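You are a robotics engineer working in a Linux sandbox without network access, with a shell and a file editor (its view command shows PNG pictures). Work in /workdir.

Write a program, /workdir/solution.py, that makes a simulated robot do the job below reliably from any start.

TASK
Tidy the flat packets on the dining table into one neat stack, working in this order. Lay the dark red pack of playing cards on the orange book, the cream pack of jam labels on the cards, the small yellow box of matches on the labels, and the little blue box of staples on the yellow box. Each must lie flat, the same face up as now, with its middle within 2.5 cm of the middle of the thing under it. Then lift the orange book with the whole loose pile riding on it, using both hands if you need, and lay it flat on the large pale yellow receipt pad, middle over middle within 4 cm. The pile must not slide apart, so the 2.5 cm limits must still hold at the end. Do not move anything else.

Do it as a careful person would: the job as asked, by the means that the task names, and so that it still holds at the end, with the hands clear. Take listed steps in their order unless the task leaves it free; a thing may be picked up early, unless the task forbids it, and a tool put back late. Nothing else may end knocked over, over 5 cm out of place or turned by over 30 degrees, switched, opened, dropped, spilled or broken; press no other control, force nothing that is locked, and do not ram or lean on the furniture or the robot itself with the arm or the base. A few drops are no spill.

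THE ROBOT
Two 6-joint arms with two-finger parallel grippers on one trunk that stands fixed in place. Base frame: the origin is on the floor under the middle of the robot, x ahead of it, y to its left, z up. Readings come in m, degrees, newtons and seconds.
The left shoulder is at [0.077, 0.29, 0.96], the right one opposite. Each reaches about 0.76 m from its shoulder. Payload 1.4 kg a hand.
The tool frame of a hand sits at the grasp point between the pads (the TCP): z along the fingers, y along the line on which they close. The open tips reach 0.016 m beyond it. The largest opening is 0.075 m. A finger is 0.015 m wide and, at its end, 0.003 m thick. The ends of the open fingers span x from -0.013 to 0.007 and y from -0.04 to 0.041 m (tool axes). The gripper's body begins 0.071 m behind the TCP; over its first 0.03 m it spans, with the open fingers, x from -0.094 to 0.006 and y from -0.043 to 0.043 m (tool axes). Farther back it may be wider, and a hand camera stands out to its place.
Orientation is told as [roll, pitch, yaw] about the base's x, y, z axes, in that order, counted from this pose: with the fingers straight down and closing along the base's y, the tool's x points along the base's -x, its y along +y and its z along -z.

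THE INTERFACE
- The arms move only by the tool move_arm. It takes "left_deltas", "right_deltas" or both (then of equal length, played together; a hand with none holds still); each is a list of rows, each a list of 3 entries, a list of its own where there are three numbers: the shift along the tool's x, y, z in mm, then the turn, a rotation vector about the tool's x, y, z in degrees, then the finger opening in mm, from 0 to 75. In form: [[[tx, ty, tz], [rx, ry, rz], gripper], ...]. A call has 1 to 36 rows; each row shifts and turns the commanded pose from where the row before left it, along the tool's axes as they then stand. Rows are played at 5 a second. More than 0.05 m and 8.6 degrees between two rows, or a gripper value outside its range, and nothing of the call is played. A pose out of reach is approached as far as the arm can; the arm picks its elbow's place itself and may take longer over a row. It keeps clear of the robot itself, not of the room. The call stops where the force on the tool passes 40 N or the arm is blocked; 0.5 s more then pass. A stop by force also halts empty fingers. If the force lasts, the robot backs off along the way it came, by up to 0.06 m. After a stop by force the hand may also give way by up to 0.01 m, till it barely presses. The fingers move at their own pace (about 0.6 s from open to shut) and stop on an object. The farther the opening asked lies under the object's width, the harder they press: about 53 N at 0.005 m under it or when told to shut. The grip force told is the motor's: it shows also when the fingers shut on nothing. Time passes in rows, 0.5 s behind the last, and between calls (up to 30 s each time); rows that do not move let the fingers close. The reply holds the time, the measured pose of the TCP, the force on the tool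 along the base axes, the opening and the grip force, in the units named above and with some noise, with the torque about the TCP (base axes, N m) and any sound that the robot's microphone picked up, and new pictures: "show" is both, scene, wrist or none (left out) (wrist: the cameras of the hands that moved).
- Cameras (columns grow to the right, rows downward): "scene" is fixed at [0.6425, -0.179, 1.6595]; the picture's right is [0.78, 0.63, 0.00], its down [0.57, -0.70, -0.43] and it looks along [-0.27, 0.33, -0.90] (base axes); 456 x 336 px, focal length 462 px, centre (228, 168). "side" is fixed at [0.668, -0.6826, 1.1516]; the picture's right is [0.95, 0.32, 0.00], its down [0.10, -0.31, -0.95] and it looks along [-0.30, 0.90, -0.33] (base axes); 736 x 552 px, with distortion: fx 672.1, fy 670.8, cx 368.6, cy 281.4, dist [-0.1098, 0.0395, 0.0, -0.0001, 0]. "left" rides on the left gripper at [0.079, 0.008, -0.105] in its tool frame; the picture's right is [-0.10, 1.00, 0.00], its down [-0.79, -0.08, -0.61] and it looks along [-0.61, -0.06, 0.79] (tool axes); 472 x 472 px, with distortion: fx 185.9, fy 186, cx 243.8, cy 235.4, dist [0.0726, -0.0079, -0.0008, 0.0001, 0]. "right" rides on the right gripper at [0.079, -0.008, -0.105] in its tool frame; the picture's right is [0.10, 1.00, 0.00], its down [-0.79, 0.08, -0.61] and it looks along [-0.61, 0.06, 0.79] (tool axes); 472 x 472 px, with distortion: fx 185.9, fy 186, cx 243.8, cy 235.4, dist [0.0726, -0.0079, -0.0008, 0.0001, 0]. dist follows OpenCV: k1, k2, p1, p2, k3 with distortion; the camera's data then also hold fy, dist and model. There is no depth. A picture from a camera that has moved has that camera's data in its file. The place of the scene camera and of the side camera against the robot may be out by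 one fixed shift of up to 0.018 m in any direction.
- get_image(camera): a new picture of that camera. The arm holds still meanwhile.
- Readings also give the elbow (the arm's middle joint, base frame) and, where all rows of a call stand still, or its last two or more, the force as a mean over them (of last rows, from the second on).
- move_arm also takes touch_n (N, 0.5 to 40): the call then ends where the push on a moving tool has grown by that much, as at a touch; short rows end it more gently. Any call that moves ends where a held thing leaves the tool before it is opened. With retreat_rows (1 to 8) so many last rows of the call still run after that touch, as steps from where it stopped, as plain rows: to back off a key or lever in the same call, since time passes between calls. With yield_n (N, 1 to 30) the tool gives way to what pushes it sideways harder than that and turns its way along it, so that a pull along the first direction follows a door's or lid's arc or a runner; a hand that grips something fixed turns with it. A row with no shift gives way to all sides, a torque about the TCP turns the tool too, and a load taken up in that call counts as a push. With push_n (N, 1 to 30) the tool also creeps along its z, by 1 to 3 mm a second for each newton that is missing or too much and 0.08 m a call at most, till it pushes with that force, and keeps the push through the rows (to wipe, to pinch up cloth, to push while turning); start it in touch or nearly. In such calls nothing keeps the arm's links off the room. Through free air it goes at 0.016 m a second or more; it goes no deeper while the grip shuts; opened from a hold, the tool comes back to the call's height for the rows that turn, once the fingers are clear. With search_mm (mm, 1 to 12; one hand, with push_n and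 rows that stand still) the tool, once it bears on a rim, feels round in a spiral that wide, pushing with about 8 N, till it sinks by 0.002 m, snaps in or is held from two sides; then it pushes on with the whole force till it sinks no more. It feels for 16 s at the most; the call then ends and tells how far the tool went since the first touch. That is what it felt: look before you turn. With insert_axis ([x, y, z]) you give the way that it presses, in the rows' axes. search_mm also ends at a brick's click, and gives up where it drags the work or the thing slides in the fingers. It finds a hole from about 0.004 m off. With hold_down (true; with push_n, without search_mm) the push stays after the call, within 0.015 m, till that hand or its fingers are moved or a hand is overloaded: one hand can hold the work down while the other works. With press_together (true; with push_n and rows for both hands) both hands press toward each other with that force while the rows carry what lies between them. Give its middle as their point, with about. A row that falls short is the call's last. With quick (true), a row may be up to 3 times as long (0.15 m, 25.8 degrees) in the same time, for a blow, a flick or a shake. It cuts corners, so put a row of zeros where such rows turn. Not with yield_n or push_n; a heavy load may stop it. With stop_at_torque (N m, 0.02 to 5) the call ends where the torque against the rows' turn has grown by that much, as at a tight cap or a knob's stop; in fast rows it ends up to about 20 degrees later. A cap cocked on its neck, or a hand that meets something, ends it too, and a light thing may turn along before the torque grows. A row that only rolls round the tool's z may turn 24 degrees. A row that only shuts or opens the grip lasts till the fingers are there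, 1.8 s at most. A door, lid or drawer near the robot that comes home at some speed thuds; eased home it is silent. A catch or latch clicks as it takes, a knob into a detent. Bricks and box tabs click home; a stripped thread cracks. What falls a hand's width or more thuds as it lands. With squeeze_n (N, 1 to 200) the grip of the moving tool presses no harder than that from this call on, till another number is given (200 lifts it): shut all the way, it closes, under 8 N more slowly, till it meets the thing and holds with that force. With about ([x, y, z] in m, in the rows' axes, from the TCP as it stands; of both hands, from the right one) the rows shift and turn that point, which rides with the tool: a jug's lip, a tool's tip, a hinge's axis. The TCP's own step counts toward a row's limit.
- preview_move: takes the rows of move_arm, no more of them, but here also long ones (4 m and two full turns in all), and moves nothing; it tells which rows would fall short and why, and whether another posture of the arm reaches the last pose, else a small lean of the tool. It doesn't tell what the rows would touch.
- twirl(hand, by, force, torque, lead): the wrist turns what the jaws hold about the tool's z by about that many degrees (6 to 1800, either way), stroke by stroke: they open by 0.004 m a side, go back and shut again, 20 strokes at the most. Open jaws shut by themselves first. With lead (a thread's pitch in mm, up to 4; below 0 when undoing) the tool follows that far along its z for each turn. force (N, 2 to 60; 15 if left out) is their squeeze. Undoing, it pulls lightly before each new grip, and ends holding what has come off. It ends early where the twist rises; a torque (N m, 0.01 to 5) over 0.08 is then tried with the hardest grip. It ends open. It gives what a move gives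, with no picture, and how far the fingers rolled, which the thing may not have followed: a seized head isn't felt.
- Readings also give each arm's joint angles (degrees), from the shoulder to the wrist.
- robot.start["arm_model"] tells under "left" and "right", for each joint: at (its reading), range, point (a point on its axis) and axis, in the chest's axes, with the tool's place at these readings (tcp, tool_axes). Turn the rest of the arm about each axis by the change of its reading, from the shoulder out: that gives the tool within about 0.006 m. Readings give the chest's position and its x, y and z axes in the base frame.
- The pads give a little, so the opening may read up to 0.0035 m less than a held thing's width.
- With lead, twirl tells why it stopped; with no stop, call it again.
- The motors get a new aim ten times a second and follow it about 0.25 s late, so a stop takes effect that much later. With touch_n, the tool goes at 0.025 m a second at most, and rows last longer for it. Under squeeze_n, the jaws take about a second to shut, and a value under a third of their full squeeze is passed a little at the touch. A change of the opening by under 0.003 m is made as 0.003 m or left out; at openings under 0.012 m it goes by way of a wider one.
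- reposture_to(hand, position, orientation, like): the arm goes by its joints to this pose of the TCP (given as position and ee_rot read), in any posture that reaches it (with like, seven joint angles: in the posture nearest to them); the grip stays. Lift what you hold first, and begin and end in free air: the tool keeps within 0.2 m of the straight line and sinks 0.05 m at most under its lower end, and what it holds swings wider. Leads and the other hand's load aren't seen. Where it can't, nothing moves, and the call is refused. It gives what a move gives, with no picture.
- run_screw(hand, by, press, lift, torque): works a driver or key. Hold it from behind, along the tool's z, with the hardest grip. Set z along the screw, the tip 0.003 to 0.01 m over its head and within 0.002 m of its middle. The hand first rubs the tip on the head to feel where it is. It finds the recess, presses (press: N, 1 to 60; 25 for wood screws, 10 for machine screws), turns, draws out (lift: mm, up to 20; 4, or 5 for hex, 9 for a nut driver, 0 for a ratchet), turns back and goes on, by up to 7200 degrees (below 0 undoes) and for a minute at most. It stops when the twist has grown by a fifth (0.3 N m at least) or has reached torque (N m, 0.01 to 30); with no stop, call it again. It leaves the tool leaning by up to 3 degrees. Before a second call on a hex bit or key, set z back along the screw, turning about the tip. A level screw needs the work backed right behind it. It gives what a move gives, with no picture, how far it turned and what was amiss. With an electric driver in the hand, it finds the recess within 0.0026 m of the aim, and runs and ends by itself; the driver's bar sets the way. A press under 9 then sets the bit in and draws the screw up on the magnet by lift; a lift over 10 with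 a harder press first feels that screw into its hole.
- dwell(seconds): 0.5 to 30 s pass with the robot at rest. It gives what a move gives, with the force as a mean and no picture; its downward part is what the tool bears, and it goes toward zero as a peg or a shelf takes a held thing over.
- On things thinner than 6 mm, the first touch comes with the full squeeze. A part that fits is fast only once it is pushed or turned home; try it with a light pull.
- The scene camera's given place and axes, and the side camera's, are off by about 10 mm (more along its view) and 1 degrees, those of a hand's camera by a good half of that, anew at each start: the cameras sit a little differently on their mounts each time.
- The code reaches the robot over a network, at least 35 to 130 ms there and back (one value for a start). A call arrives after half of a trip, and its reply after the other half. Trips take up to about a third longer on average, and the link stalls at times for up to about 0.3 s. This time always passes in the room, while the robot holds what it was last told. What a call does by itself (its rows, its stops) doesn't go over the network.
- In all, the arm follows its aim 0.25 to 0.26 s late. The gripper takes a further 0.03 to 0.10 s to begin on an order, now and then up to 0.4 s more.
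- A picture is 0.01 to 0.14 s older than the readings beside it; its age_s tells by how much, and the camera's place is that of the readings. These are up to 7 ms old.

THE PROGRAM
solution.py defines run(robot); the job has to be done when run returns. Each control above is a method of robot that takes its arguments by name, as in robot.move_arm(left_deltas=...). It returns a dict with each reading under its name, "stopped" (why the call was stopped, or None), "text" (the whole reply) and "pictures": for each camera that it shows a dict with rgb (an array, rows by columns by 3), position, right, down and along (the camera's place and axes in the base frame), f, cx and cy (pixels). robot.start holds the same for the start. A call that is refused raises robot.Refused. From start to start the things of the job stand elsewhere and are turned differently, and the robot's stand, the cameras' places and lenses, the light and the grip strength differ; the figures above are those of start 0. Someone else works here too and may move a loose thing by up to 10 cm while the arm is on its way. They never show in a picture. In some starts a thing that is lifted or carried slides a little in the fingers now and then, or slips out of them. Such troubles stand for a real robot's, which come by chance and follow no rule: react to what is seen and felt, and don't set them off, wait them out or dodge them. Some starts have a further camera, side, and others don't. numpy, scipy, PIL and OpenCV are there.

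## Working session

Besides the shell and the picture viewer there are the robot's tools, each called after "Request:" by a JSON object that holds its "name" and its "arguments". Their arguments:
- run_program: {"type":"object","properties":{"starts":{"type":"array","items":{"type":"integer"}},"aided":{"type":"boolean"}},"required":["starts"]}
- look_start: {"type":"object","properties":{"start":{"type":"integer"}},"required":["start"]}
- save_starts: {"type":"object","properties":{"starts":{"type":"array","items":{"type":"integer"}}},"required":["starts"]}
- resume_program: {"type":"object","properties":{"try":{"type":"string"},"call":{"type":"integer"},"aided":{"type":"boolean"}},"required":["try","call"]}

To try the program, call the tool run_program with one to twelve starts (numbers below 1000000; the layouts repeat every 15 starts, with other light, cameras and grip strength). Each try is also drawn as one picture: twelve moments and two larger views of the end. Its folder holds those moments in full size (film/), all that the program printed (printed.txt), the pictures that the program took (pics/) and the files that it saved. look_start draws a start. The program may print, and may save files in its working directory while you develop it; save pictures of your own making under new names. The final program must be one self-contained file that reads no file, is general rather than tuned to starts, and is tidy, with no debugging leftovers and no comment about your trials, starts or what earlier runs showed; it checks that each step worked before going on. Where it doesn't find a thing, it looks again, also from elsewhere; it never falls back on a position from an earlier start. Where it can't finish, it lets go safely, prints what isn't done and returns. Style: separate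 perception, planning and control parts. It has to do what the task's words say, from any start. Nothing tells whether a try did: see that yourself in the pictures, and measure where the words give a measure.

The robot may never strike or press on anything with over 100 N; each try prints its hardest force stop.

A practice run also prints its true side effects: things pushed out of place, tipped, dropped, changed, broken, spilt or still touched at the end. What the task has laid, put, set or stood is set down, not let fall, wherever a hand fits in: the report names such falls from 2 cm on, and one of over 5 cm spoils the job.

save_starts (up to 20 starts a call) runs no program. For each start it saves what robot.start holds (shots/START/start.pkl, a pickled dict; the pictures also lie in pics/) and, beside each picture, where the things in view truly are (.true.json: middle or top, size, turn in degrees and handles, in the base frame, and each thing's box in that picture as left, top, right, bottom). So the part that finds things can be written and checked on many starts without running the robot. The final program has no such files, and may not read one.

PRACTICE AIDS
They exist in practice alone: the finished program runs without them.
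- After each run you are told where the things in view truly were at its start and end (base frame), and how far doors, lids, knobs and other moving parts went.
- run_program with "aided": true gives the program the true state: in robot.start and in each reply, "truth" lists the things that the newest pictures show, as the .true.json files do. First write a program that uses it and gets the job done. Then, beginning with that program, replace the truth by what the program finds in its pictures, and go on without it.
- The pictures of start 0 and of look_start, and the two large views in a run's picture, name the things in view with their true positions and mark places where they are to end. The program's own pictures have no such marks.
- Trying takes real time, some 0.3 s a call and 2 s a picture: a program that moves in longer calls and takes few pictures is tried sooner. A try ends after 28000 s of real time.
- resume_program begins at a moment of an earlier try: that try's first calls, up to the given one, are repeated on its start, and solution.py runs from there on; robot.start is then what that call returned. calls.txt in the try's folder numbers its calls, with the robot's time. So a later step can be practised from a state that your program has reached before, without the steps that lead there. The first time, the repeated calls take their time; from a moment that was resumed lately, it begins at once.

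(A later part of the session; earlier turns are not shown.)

Request:
{"name": "run_program", "arguments": {"starts": [5,32,51,54,55,4,12,14], "aided": true}}

```text
start 5: the program ran to its end; ended at 1506 s after 557 calls; force stops 0; side effects: cookery book confitures doesn't lie flat; picture: runs/013_start5/film.png
truly, at the start (base frame, m): pack of playing cards middle [0.414, 0.261, 0.758], turned -180.0 degrees; confitures cookery book middle [0.57, -0.04, 0.808], turned 90.0 degrees; pack of jam labels middle [0.392, -0.081, 0.754], turned -90.0 degrees; box of matches middle [0.397, 0.112, 0.76], turned 42.0 degrees; box of staples middle [0.382, 0.018, 0.757], turned 51.0 degrees; pad of rent receipts middle [0.64, 0.18, 0.829], turned 180.0 degrees; pains cookery book middle [0.57, -0.01, 0.77], turned 90.0 degrees; conserves cookery book middle [0.64, 0.18, 0.803], turned 92.0 degrees; red display book cover middle [0.63, 0.206, 0.782], turned to -0.0 degrees (shut 0.0, open 170.0); red display book middle [0.63, 0.198, 0.765], turned -90.0 degrees; black lead middle [0.578, -0.328, 0.752]; torch button middle [0.649, 0.41, 0.77], slid to -0.0 (shut 0.0, open 0.002)
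truly, at the end (base frame, m): pack of playing cards middle [0.551, 0.075, 0.781], turned -90.0 degrees; confitures cookery book middle [0.537, -0.128, 0.796], turned 90.0 degrees; pack of jam labels middle [0.544, 0.08, 0.808], turned -180.0 degrees; box of matches middle [0.547, 0.09, 0.824], turned 0.0 degrees; box of staples middle [0.569, 0.165, 0.831], turned 87.0 degrees; pad of rent receipts middle [0.644, 0.192, 0.829], turned 178.0 degrees; laptop lid middle [0.618, -0.449, 0.776], turned to -0.0 degrees (shut 0.0, open 130.0); black lead middle [0.578, -0.328, 0.752]; black laptop middle [0.618, -0.455, 0.76], turned -3.0 degrees; torch button middle [0.649, 0.41, 0.77], slid to -0.0 (shut 0.0, open 0.002); teaspoon middle [0.64, 0.609, 0.754], turned -100.0 degrees
truly, parts that move: red display book cover turns from 0 (shut) to 170 (open) degrees: -0 at the start, -0 to -0 on the way, -0 at the end; torch button slides from 0 (shut) to 2 (open) mm: -0 at the start, -0 to -0 on the way, -0 at the end; laptop lid turns from 0 (shut) to 130 (open) degrees: -0 at the start, -0 to -0 on the way, -0 at the end; torch crank turns from 0 (shut) to 360 (open) degrees: 0 at the start, 0 to 0 on the way, 0 at the end
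Setback: the book has slipped in the fingers.
Setback: cannot find the pack of playing cards, the box of matches, the box of staples.
Setback: cannot find the pack of playing cards, the box of staples.
Setback: cannot find the orange book, the pack of playing cards, the box of staples.
Setback: cannot find the orange book, the pack of playing cards, the box of staples.
Setback: cannot find the orange book, the pack of playing cards, the box of staples.
Setback: cannot find the orange book, the pack of playing cards, the box of staples.
Setback: cannot find the orange book, the pack of playing cards, the box of staples.
Setback: cannot find the orange book, the pack of playing cards, the box of staples.
Not done: the pack of playing cards does not lie on the middle of the orange book; the pack of jam labels does not lie on the middle of the pack of playing cards; the box of matches does not lie on the middle of the pack of jam labels; the box of staples does not lie on the middle of the box of matches; the orange book does not lie on the middle of the receipt pad; the last state could not be confirmed.

start 32: the program ran to its end; ended at 552 s after 318 calls; force stops 0; side effects: none; picture: runs/013_start32/film.png
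truly, at the start (base frame, m): pack of playing cards middle [0.379, 0.371, 0.758], turned 180.0 degrees; confitures cookery book middle [0.57, -0.04, 0.808], turned 90.0 degrees; pack of jam labels middle [0.423, -0.199, 0.754], turned 51.0 degrees; box of matches middle [0.416, 0.105, 0.76], turned 172.0 degrees; box of staples middle [0.4, 0.006, 0.757], turned -36.0 degrees; pad of rent receipts middle [0.64, 0.18, 0.829], turned 180.0 degrees; pains cookery book middle [0.57, -0.01, 0.77], turned 90.0 degrees; conserves cookery book middle [0.64, 0.18, 0.803], turned 92.0 degrees; red display book cover middle [0.63, 0.206, 0.782], turned to -0.0 degrees (shut 0.0, open 170.0); red display book middle [0.63, 0.198, 0.765], turned -90.0 degrees; black lead middle [0.578, -0.328, 0.752]; torch button middle [0.649, 0.41, 0.77], slid to -0.0 (shut 0.0, open 0.002)
truly, at the end (base frame, m): pack of playing cards middle [0.615, 0.176, 0.879], turned 68.0 degrees; confitures cookery book middle [0.617, 0.176, 0.853], turned 4.0 degrees; pack of jam labels middle [0.613, 0.176, 0.891], turned -22.0 degrees; box of matches middle [0.609, 0.175, 0.905], turned 157.0 degrees; box of staples middle [0.606, 0.174, 0.923], turned -27.0 degrees; pad of rent receipts middle [0.64, 0.18, 0.829], turned 180.0 degrees; laptop lid middle [0.618, -0.449, 0.776], turned to -0.0 degrees (shut 0.0, open 130.0); black lead middle [0.578, -0.328, 0.752]; black laptop middle [0.618, -0.455, 0.76], turned -3.0 degrees; torch button middle [0.649, 0.41, 0.77], slid to -0.0 (shut 0.0, open 0.002); teaspoon middle [0.64, 0.608, 0.754], turned -100.0 degrees
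truly, parts that move: red display book cover turns from 0 (shut) to 170 (open) degrees: -0 at the start, -0 to -0 on the way, -0 at the end; torch button slides from 0 (shut) to 2 (open) mm: -0 at the start, -0 to -0 on the way, -0 at the end; laptop lid turns from 0 (shut) to 130 (open) degrees: -0 at the start, -0 to -0 on the way, -0 at the end; torch crank turns from 0 (shut) to 360 (open) degrees: 0 at the start, 0 to 0 on the way, 0 at the end
Setback: the pack of playing cards is not where it was.
Done: the book lies on the pad with its pile.

start 51: the program ran to its end; ended at 465 s after 292 calls; force stops 0; side effects: none; picture: runs/013_start51/film.png
truly, at the start (base frame, m): pack of playing cards middle [0.353, 0.319, 0.758], turned 180.0 degrees; confitures cookery book middle [0.57, -0.09, 0.808], turned 90.0 degrees; pack of jam labels middle [0.411, -0.17, 0.754], turned -113.0 degrees; box of matches middle [0.378, 0.021, 0.76], turned 24.0 degrees; box of staples middle [0.403, -0.061, 0.757], turned 25.0 degrees; pad of rent receipts middle [0.64, 0.13, 0.829], turned 180.0 degrees; pains cookery book middle [0.57, -0.06, 0.77], turned 90.0 degrees; black lead middle [0.578, -0.378, 0.752]
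truly, at the end (base frame, m): pack of playing cards middle [0.611, 0.12, 0.879], turned 53.0 degrees; confitures cookery book middle [0.615, 0.12, 0.853], turned 8.0 degrees; pack of jam labels middle [0.609, 0.122, 0.891], turned 142.0 degrees; box of matches middle [0.606, 0.125, 0.905], turned -37.0 degrees; box of staples middle [0.609, 0.125, 0.923], turned -33.0 degrees; pad of rent receipts middle [0.64, 0.13, 0.829], turned 180.0 degrees; black lead middle [0.578, -0.378, 0.752]; laptop lid middle [0.618, -0.499, 0.776], turned to -0.0 degrees (shut 0.0, open 130.0); black laptop middle [0.618, -0.505, 0.76], turned -3.0 degrees; torch button middle [0.649, 0.36, 0.77], slid to -0.0 (shut 0.0, open 0.002)
truly, parts that move: laptop lid turns from 0 (shut) to 130 (open) degrees: -0 at the start, -0 to -0 on the way, -0 at the end; torch button slides from 0 (shut) to 2 (open) mm: -0 at the start, -0 to -0 on the way, -0 at the end; red display book cover turns from 0 (shut) to 170 (open) degrees: -0 at the start, -0 to -0 on the way, -0 at the end; torch crank turns from 0 (shut) to 360 (open) degrees: 0 at the start, 0 to 0 on the way, 0 at the end
Done: the book lies on the pad with its pile.

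start 54: the program ran to its end; ended at 633 s after 419 calls; force stops 0; side effects: none; picture: runs/013_start54/film.png
truly, at the start (base frame, m): pack of playing cards middle [0.367, 0.277, 0.758], turned 180.0 degrees; confitures cookery book middle [0.57, -0.09, 0.808], turned 90.0 degrees; pack of jam labels middle [0.419, -0.213, 0.754], turned 0.0 degrees; box of matches middle [0.409, 0.084, 0.76], turned -69.0 degrees; box of staples middle [0.422, -0.014, 0.757], turned 80.0 degrees; pad of rent receipts middle [0.64, 0.13, 0.829], turned 180.0 degrees; pains cookery book middle [0.57, -0.06, 0.77], turned 90.0 degrees; black lead middle [0.578, -0.378, 0.752]; teaspoon middle [0.64, 0.558, 0.754], turned -100.0 degrees; torch button middle [0.649, 0.36, 0.77], slid to -0.0 (shut 0.0, open 0.002)
truly, at the end (base frame, m): pack of playing cards middle [0.619, 0.129, 0.879], turned -95.0 degrees; confitures cookery book middle [0.621, 0.121, 0.853], turned 7.0 degrees; pack of jam labels middle [0.62, 0.131, 0.891], turned -5.0 degrees; box of matches middle [0.616, 0.136, 0.905], turned -6.0 degrees; box of staples middle [0.62, 0.134, 0.923], turned 174.0 degrees; pad of rent receipts middle [0.64, 0.13, 0.829], turned 180.0 degrees; black lead middle [0.578, -0.378, 0.752]; laptop lid middle [0.618, -0.499, 0.776], turned to -0.0 degrees (shut 0.0, open 130.0); black laptop middle [0.618, -0.505, 0.76], turned -3.0 degrees; teaspoon middle [0.64, 0.558, 0.754], turned -100.0 degrees; torch button middle [0.649, 0.36, 0.77], slid to -0.0 (shut 0.0, open 0.002)
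truly, parts that move: torch button slides from 0 (shut) to 2 (open) mm: -0 at the start, -0 to -0 on the way, -0 at the end; laptop lid turns from 0 (shut) to 130 (open) degrees: -0 at the start, -0 to -0 on the way, -0 at the end; red display book cover turns from 0 (shut) to 170 (open) degrees: -0 at the start, -0 to -0 on the way, -0 at the end; torch crank turns from 0 (shut) to 360 (open) degrees: 0 at the start, 0 to 0 on the way, 0 at the end
Done: the book lies on the pad with its pile.

start 55: the program ran to its end; ended at 1105 s after 393 calls; force stops 0; side effects: none; picture: runs/013_start55/film.png
truly, at the start (base frame, m): pack of playing cards middle [0.422, 0.309, 0.758], turned 180.0 degrees; confitures cookery book middle [0.57, -0.09, 0.808], turned 90.0 degrees; pack of jam labels middle [0.476, -0.243, 0.754], turned 8.0 degrees; box of matches middle [0.353, 0.148, 0.76], turned -93.0 degrees; box of staples middle [0.417, -0.073, 0.757], turned 67.0 degrees; pad of rent receipts middle [0.64, 0.13, 0.829], turned 180.0 degrees; pains cookery book middle [0.57, -0.06, 0.77], turned 90.0 degrees; black lead middle [0.578, -0.378, 0.752]; conserves cookery book middle [0.64, 0.13, 0.803], turned 92.0 degrees
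truly, at the end (base frame, m): pack of playing cards middle [0.371, -0.345, 0.758], turned 167.0 degrees; confitures cookery book middle [0.57, -0.09, 0.808], turned 90.0 degrees; pack of jam labels middle [0.373, -0.348, 0.77], turned 78.0 degrees; box of matches middle [0.353, 0.148, 0.76], turned -93.0 degrees; box of staples middle [0.417, -0.073, 0.757], turned 67.0 degrees; pad of rent receipts middle [0.64, 0.13, 0.829], turned 180.0 degrees; black lead middle [0.578, -0.378, 0.752]; laptop lid middle [0.618, -0.499, 0.776], turned to -0.0 degrees (shut 0.0, open 130.0); black laptop middle [0.618, -0.505, 0.76], turned -3.0 degrees; teaspoon middle [0.64, 0.558, 0.754], turned -100.0 degrees; torch button middle [0.649, 0.36, 0.77], slid to -0.0 (shut 0.0, open 0.002)
truly, parts that move: laptop lid turns from 0 (shut) to 130 (open) degrees: -0 at the start, -0 to -0 on the way, -0 at the end; torch button slides from 0 (shut) to 2 (open) mm: -0 at the start, -0 to -0 on the way, -0 at the end; red display book cover turns from 0 (shut) to 170 (open) degrees: -0 at the start, -0 to -0 on the way, -0 at the end; torch crank turns from 0 (shut) to 360 (open) degrees: 0 at the start, 0 to 0 on the way, 0 at the end
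Setback: the pack of jam labels is not where it was.
Setback: the pack of playing cards is not where it was.
Setback: the right hand met something 12 mm early.
Setback: the right hand met something 12 mm early.
Setback: cannot find the pack of playing cards.
Setback: cannot find the pack of playing cards.
Setback: cannot find the pack of playing cards.
Setback: cannot find the pack of playing cards.
Setback: cannot find the pack of playing cards.
Not done: the pack of playing cards does not lie on the middle of the orange book; the pack of jam labels does not lie on the middle of the pack of playing cards; the box of matches does not lie on the middle of the pack of jam labels; the box of staples does not lie on the middle of the box of matches; the orange book does not lie on the middle of the receipt pad; the last state could not be confirmed.

start 4: the program ran to its end; ended at 411 s after 276 calls; force stops 0; side effects: none; picture: runs/013_start4/film.png
truly, at the start (base frame, m): pack of playing cards middle [0.359, 0.209, 0.758], turned 180.0 degrees; confitures cookery book middle [0.57, -0.09, 0.808], turned 90.0 degrees; pack of jam labels middle [0.429, -0.189, 0.754], turned 173.0 degrees; box of matches middle [0.398, 0.099, 0.76], turned -87.0 degrees; box of staples middle [0.383, 0.019, 0.757], turned 169.0 degrees; pad of rent receipts middle [0.64, 0.13, 0.829], turned 180.0 degrees; conserves cookery book middle [0.64, 0.13, 0.803], turned 92.0 degrees; red display book cover middle [0.63, 0.156, 0.782], turned to -0.0 degrees (shut 0.0, open 170.0); pains cookery book middle [0.57, -0.06, 0.77], turned 90.0 degrees; red display book middle [0.63, 0.148, 0.765], turned -90.0 degrees
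truly, at the end (base frame, m): pack of playing cards middle [0.612, 0.127, 0.879], turned 84.0 degrees; confitures cookery book middle [0.62, 0.127, 0.853], turned 4.0 degrees; pack of jam labels middle [0.611, 0.128, 0.891], turned 174.0 degrees; box of matches middle [0.606, 0.128, 0.905], turned 174.0 degrees; box of staples middle [0.606, 0.125, 0.923], turned 174.0 degrees; pad of rent receipts middle [0.64, 0.13, 0.829], turned 180.0 degrees; black lead middle [0.578, -0.378, 0.752]; laptop lid middle [0.618, -0.499, 0.776], turned to -0.0 degrees (shut 0.0, open 130.0); black laptop middle [0.618, -0.505, 0.76], turned -3.0 degrees; teaspoon middle [0.64, 0.558, 0.754], turned -100.0 degrees; torch button middle [0.649, 0.36, 0.77], slid to -0.0 (shut 0.0, open 0.002)
truly, parts that move: red display book cover turns from 0 (shut) to 170 (open) degrees: -0 at the start, -0 to -0 on the way, -0 at the end; laptop lid turns from 0 (shut) to 130 (open) degrees: -0 at the start, -0 to -0 on the way, -0 at the end; torch crank turns from 0 (shut) to 360 (open) degrees: 0 at the start, 0 to 0 on the way, 0 at the end; torch button slides from 0 (shut) to 2 (open) mm: -0 at the start, -0 to -0 on the way, -0 at the end
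Done: the book lies on the pad with its pile.

start 12: the program ran to its end; ended at 456 s after 301 calls; force stops 0; side effects: none; picture: runs/013_start12/film.png
truly, at the start (base frame, m): pack of playing cards middle [0.352, 0.196, 0.758], turned 180.0 degrees; confitures cookery book middle [0.57, -0.09, 0.808], turned 90.0 degrees; pack of jam labels middle [0.445, -0.228, 0.754], turned -120.0 degrees; box of matches middle [0.358, -0.022, 0.76], turned 93.0 degrees; box of staples middle [0.421, -0.038, 0.757], turned 91.0 degrees; pad of rent receipts middle [0.64, 0.13, 0.829], turned 180.0 degrees; pains cookery book middle [0.57, -0.06, 0.77], turned 90.0 degrees; conserves cookery book middle [0.64, 0.13, 0.803], turned 92.0 degrees; red display book cover middle [0.63, 0.156, 0.782], turned to -0.0 degrees (shut 0.0, open 170.0); red display book middle [0.63, 0.148, 0.765], turned -90.0 degrees; black lead middle [0.578, -0.378, 0.752]
truly, at the end (base frame, m): pack of playing cards middle [0.605, 0.129, 0.879], turned 87.0 degrees; confitures cookery book middle [0.609, 0.129, 0.853], turned 3.0 degrees; pack of jam labels middle [0.607, 0.13, 0.891], turned 176.0 degrees; box of matches middle [0.606, 0.129, 0.905], turned -3.0 degrees; box of staples middle [0.604, 0.129, 0.923], turned 161.0 degrees; pad of rent receipts middle [0.642, 0.135, 0.829], turned -177.0 degrees; black lead middle [0.578, -0.378, 0.752]; laptop lid middle [0.618, -0.499, 0.776], turned to -0.0 degrees (shut 0.0, open 130.0); black laptop middle [0.618, -0.505, 0.76], turned -3.0 degrees; teaspoon middle [0.64, 0.558, 0.754], turned -100.0 degrees; torch button middle [0.649, 0.36, 0.77], slid to -0.0 (shut 0.0, open 0.002)
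truly, parts that move: red display book cover turns from 0 (shut) to 170 (open) degrees: -0 at the start, -0 to -0 on the way, -0 at the end; laptop lid turns from 0 (shut) to 130 (open) degrees: -0 at the start, -0 to -0 on the way, -0 at the end; torch button slides from 0 (shut) to 2 (open) mm: -0 at the start, -0 to -0 on the way, -0 at the end; torch crank turns from 0 (shut) to 360 (open) degrees: 0 at the start, 0 to 0 on the way, 0 at the end
Done: the book lies on the pad with its pile.

start 14: the program ran to its end; ended at 1289 s after 462 calls; force stops 0; side effects: none; picture: runs/013_start14/film.png
truly, at the start (base frame, m): pack of playing cards middle [0.415, 0.237, 0.758], turned 180.0 degrees; confitures cookery book middle [0.57, -0.14, 0.808], turned 90.0 degrees; pack of jam labels middle [0.363, -0.293, 0.754], turned 95.0 degrees; box of matches middle [0.407, 0.028, 0.76], turned 169.0 degrees; box of staples middle [0.367, -0.146, 0.757], turned 99.0 degrees; pad of rent receipts middle [0.64, 0.08, 0.829], turned 180.0 degrees; pains cookery book middle [0.57, -0.11, 0.77], turned 90.0 degrees; black lead middle [0.578, -0.428, 0.752]; teaspoon middle [0.64, 0.508, 0.754], turned -100.0 degrees
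truly, at the end (base frame, m): pack of playing cards middle [0.561, -0.14, 0.834], turned -90.0 degrees; confitures cookery book middle [0.57, -0.14, 0.808], turned 89.0 degrees; pack of jam labels middle [0.363, -0.293, 0.754], turned 95.0 degrees; box of matches middle [0.407, 0.028, 0.76], turned 169.0 degrees; box of staples middle [0.367, -0.146, 0.757], turned 99.0 degrees; pad of rent receipts middle [0.64, 0.08, 0.829], turned 180.0 degrees; black lead middle [0.578, -0.428, 0.752]; laptop lid middle [0.618, -0.549, 0.776], turned to -0.0 degrees (shut 0.0, open 130.0); teaspoon middle [0.64, 0.508, 0.754], turned -100.0 degrees; black laptop middle [0.618, -0.555, 0.76], turned -3.0 degrees
truly, parts that move: laptop lid turns from 0 (shut) to 130 (open) degrees: -0 at the start, -0 to -0 on the way, -0 at the end; torch button slides from 0 (shut) to 2 (open) mm: -0 at the start, -0 to -0 on the way, -0 at the end; red display book cover turns from 0 (shut) to 170 (open) degrees: -0 at the start, -0 to -0 on the way, -0 at the end; torch crank turns from 0 (shut) to 360 (open) degrees: 0 at the start, 0 to 0 on the way, 0 at the end
Setback: the fingers did not close on the pack of jam labels.
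Setback: the fingers did not close on the pack of jam labels.
Setback: the fingers did not close on the pack of jam labels.
Setback: the pack of jam labels is not where it was.
Setback: the pack of jam labels is not where it was.
Setback: the pack of jam labels is not where it was.
Setback: the pack of jam labels is not where it was.
Setback: the pack of jam labels is not where it was.
Setback: the pack of jam labels is not where it was.
Not done: the pack of jam labels does not lie on the middle of the pack of playing cards; the box of matches does not lie on the middle of the pack of jam labels; the box of staples does not lie on the middle of the box of matches; the orange book does not lie on the middle of the receipt pad; the last state could not be confirmed.
```

```bash
cd /workdir/runs/013_start5 && grep -n "" log.txt | sed -n '1,400p' | cut -c1-260 | awk '/book plan/{f=1} f' | head -90
```

```text
81:[184] book plan rooms 2.2267 7.9043 headings [75.0, -53.0] yaw -7.0 offset [-0.022 -0.006  0.064]
82:[190]   sight l book q 1.60 seen 0.61 [ 0.572 -0.037  0.804] yaw 0 tilt 0.0 err [ 2.5  3.3 -3.8] truetilt 90
83:[190]   gauge [-2.662 -0.977  3.822]
84:[196]   sight r book q 1.61 seen 0.61 [ 0.567 -0.043  0.806] yaw -1 tilt 0.0 err [-3.  -3.2 -1.7] truetilt 90
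85:[196]   gauge [2.816 5.521 1.686]
86:[198]   sight r book q 1.35 seen 0.76 [ 0.57  -0.028  0.808] yaw 3 tilt 0.0 err [ 0.1 12.   0.5] truetilt 90
87:[198]   gauge [-0.341 -9.685 -0.467]
88:[215]    carry [ 0.575 -0.038  0.819] [-1.012 -1.825 -0.869] aim [ 0.563 -0.033  0.814] [0.779 1.148 0.561] [(0.036, [4.0, 70.0, 97.0, -71.0, 20.0, 84.0])]
89:[216]    carry [ 0.57  -0.038  0.821] [-0.703 -0.67  -0.731] aim [ 0.558 -0.033  0.818] [1.394 2.259 1.117] [(0.036, [4.0, 69.0, 99.0, -71.0, 20.0, 85.0])]
90:[217]   watch l book q 1.45 seen 0.83 [ 0.571 -0.035  0.813] yaw 2 tilt 2.0 err [ 7.2 -0.3 -1.8] truetilt 89
91:[217]   watch [ 1.323  3.174 -8.015] [-1.765 -0.906  2.224] believed [-0.703 -0.67  -0.731]
92:[228]   bite right 0.0247 0.0055
93:[235]   watch r book q 1.38 seen 0.96 [ 0.55  -0.07   0.811] yaw 8 tilt 2.2 err [10.2 -4.9 -0.5] truetilt 90
94:[235]   watch [-17.878 -33.996  -6.296] [-2.147 -0.284  8.004] believed [-2.311 -1.275  2.48 ]
95:[235]   bite right 0.0096 0.0098
96:[243]   watch r book q 0.81 seen 1.00 [ 0.545 -0.063  0.816] yaw 8 tilt 4.1 err [20.7 39.9  6.3] truetilt 90
97:[243]   watch [-5.522  6.81   5.822] [-3.547 -2.099  8.228] believed [-2.147 -0.284  8.004]
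98:[243]   bite right -0.0281 0.0074
99:[243] Setback: the book has slipped in the fingers.
100:[269] merits book 1.60 pad 1.96 cream 1.60 binder 1.72 lower 1.73 laptop 2.07 staples 0.46 matches 1.12 labels 1.60 cards 1.60
101:[288] merits book 1.60 pad 2.01 cream 1.67 binder 1.82 lower 1.74 laptop 2.02 staples 0.77 matches 1.09 labels 1.42 cards 1.00
102:[288] scene book [ 0.55  -0.07   0.811] 8 [13 58]; pad [0.645 0.193 0.829] 87 [1 1]; cream [0.633 0.183 0.803] -0 [-7  2]; binder [0.637 0.212 0.766] -0 ; lower [ 0.572 -0.015  0.77 ] -0 [ 2 -5]; laptop [ 0.623 -0.453  0.765] -3 ; labels [ 0.275 -0.424  0.
103:[288] Setback: cannot find the pack of playing cards, the box of matches, the box of staples.
104:[307] merits book 1.09 pad 1.96 cream 1.60 binder 1.66 lower 1.60 laptop 2.05 cards 0.87 matches 0.95 staples 0.56 labels 1.87
105:[327] merits book 1.17 pad 2.00 cream 1.60 binder 1.79 lower 2.00 laptop 2.06 cards 0.93 matches 1.46 staples 0.78 labels 1.87
106:[327] scene book [ 0.525 -0.122  0.811] 7 [-12   6]; pad [0.645 0.193 0.829] 87 [1 1]; cream [0.631 0.182 0.803] -2 [-9  1]; binder [0.637 0.211 0.766] -0 ; lower [ 0.572 -0.014  0.77 ] -0 [ 2 -4]; laptop [ 0.623 -0.451  0.765] -3 ; labels [ 0.272 -0.422  
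107:[327] Setback: cannot find the pack of playing cards, the box of staples.
108:[346] merits book 1.09 pad 1.98 cream 1.60 binder 1.83 lower 1.60 laptop 2.05 cards 0.89 staples 0.55 matches 1.09 labels 1.83
109:[366] merits book 1.04 pad 2.01 cream 1.60 binder 1.81 lower 1.60 laptop 2.04 cards 1.00 staples 0.78 matches 1.11 labels 1.83
110:[366] scene pad [0.646 0.193 0.829] 87 [2 1]; cream [0.631 0.182 0.803] -2 [-9  1]; binder [0.637 0.21  0.766] -0 ; lower [ 0.572 -0.014  0.77 ] -0 [ 2 -4]; laptop [ 0.624 -0.453  0.765] -3 ; labels [ 0.274 -0.422  0.754] -174 [-270 -502]; matches [ 0.497 
111:[366] Setback: cannot find the orange book, the pack of playing cards, the box of staples.
112:[385] merits book 0.91 pad 1.98 cream 1.64 binder 1.89 lower 1.60 laptop 2.06 cards 0.83 staples 0.59 matches 1.10 labels 1.78
113:[404] merits book 0.87 pad 2.01 cream 1.65 binder 1.93 lower 1.60 laptop 2.05 cards 1.02 staples 0.60 matches 1.13 labels 1.78
114:[404] scene pad [0.646 0.193 0.829] 87 [2 1]; cream [0.635 0.18  0.803] 0 [-5 -1]; binder [0.632 0.206 0.766] -0 ; lower [ 0.572 -0.014  0.77 ] -0 [ 2 -4]; laptop [ 0.623 -0.448  0.765] -3 ; labels [ 0.276 -0.423  0.754] -174 [-268 -503]; matches [ 0.503 -
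115:[404] Setback: cannot find the orange book, the pack of playing cards, the box of staples.
116:[423] merits book 0.93 pad 1.98 cream 1.70 binder 1.72 lower 1.60 laptop 2.00 cards 0.83 staples 0.79 matches 1.08 labels 1.87
117:[442] merits book 0.87 pad 2.00 cream 1.69 binder 1.72 lower 1.60 laptop 2.05 cards 1.03 staples 0.80 matches 1.12 labels 1.87
118:[442] scene pad [0.646 0.193 0.829] 87 [2 1]; cream [0.633 0.184 0.803] -0 [-7  3]; binder [0.639 0.211 0.766] -0 ; lower [ 0.572 -0.014  0.77 ] -0 [ 2 -4]; laptop [ 0.624 -0.451  0.765] -3 ; labels [ 0.273 -0.419  0.754] -174 [-271 -499]; matches [ 0.496 
119:[442] Setback: cannot find the orange book, the pack of playing cards, the box of staples.
120:[460] merits book 1.02 pad 1.98 cream 1.63 binder 1.83 lower 1.60 laptop 2.06 cards 0.85 staples 0.56 matches 1.10 labels 1.78
121:[479] merits book 0.87 pad 2.01 cream 1.68 binder 1.83 lower 1.60 laptop 2.09 cards 1.01 staples 0.55 matches 1.12 labels 1.78
122:[479] scene pad [0.646 0.193 0.829] 87 [2 1]; cream [0.633 0.182 0.803] -0 [-7  1]; binder [0.637 0.21  0.766] -0 ; lower [ 0.572 -0.014  0.77 ] -0 [ 2 -4]; laptop [ 0.624 -0.451  0.765] -3 ; labels [ 0.273 -0.423  0.754] -173 [-271 -503]; matches [ 0.496 
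123:[479] Setback: cannot find the orange book, the pack of playing cards, the box of staples.
124:[498] merits book 0.95 pad 1.98 cream 1.60 binder 1.60 lower 1.60 laptop 2.01 cards 0.86 staples 0.43 matches 1.12 labels 1.85
125:[518] merits book 0.89 pad 2.00 cream 1.67 binder 1.96 lower 1.60 laptop 2.03 cards 1.01 staples 0.43 matches 1.14 labels 1.85
126:[518] scene pad [0.645 0.193 0.829] 87 [1 1]; cream [0.633 0.182 0.803] -0 [-7  1]; binder [0.634 0.208 0.766] -0 ; lower [ 0.572 -0.014  0.77 ] -0 [ 2 -4]; laptop [ 0.625 -0.452  0.765] -3 ; labels [ 0.271 -0.419  0.754] -173 [-273 -499]; matches [ 0.495 
127:[518] Setback: cannot find the orange book, the pack of playing cards, the box of staples.
128:[536] merits book 0.95 pad 1.96 cream 1.60 binder 1.72 lower 1.60 laptop 2.09 cards 0.89 staples 0.52 matches 1.12 labels 1.86
129:[556] merits book 0.88 pad 1.99 cream 1.66 binder 1.70 lower 1.60 laptop 2.06 cards 0.94 staples 0.50 matches 1.14 labels 1.86
130:[556] scene pad [0.645 0.193 0.829] 87 [1 1]; cream [0.631 0.182 0.803] -0 [-9  1]; binder [0.639 0.21  0.766] -0 ; lower [ 0.572 -0.014  0.77 ] -0 [ 2 -4]; laptop [ 0.625 -0.452  0.765] -3 ; labels [ 0.273 -0.419  0.754] -174 [-271 -499]; matches [ 0.493 
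131:[556] Setback: cannot find the orange book, the pack of playing cards, the box of staples.
```

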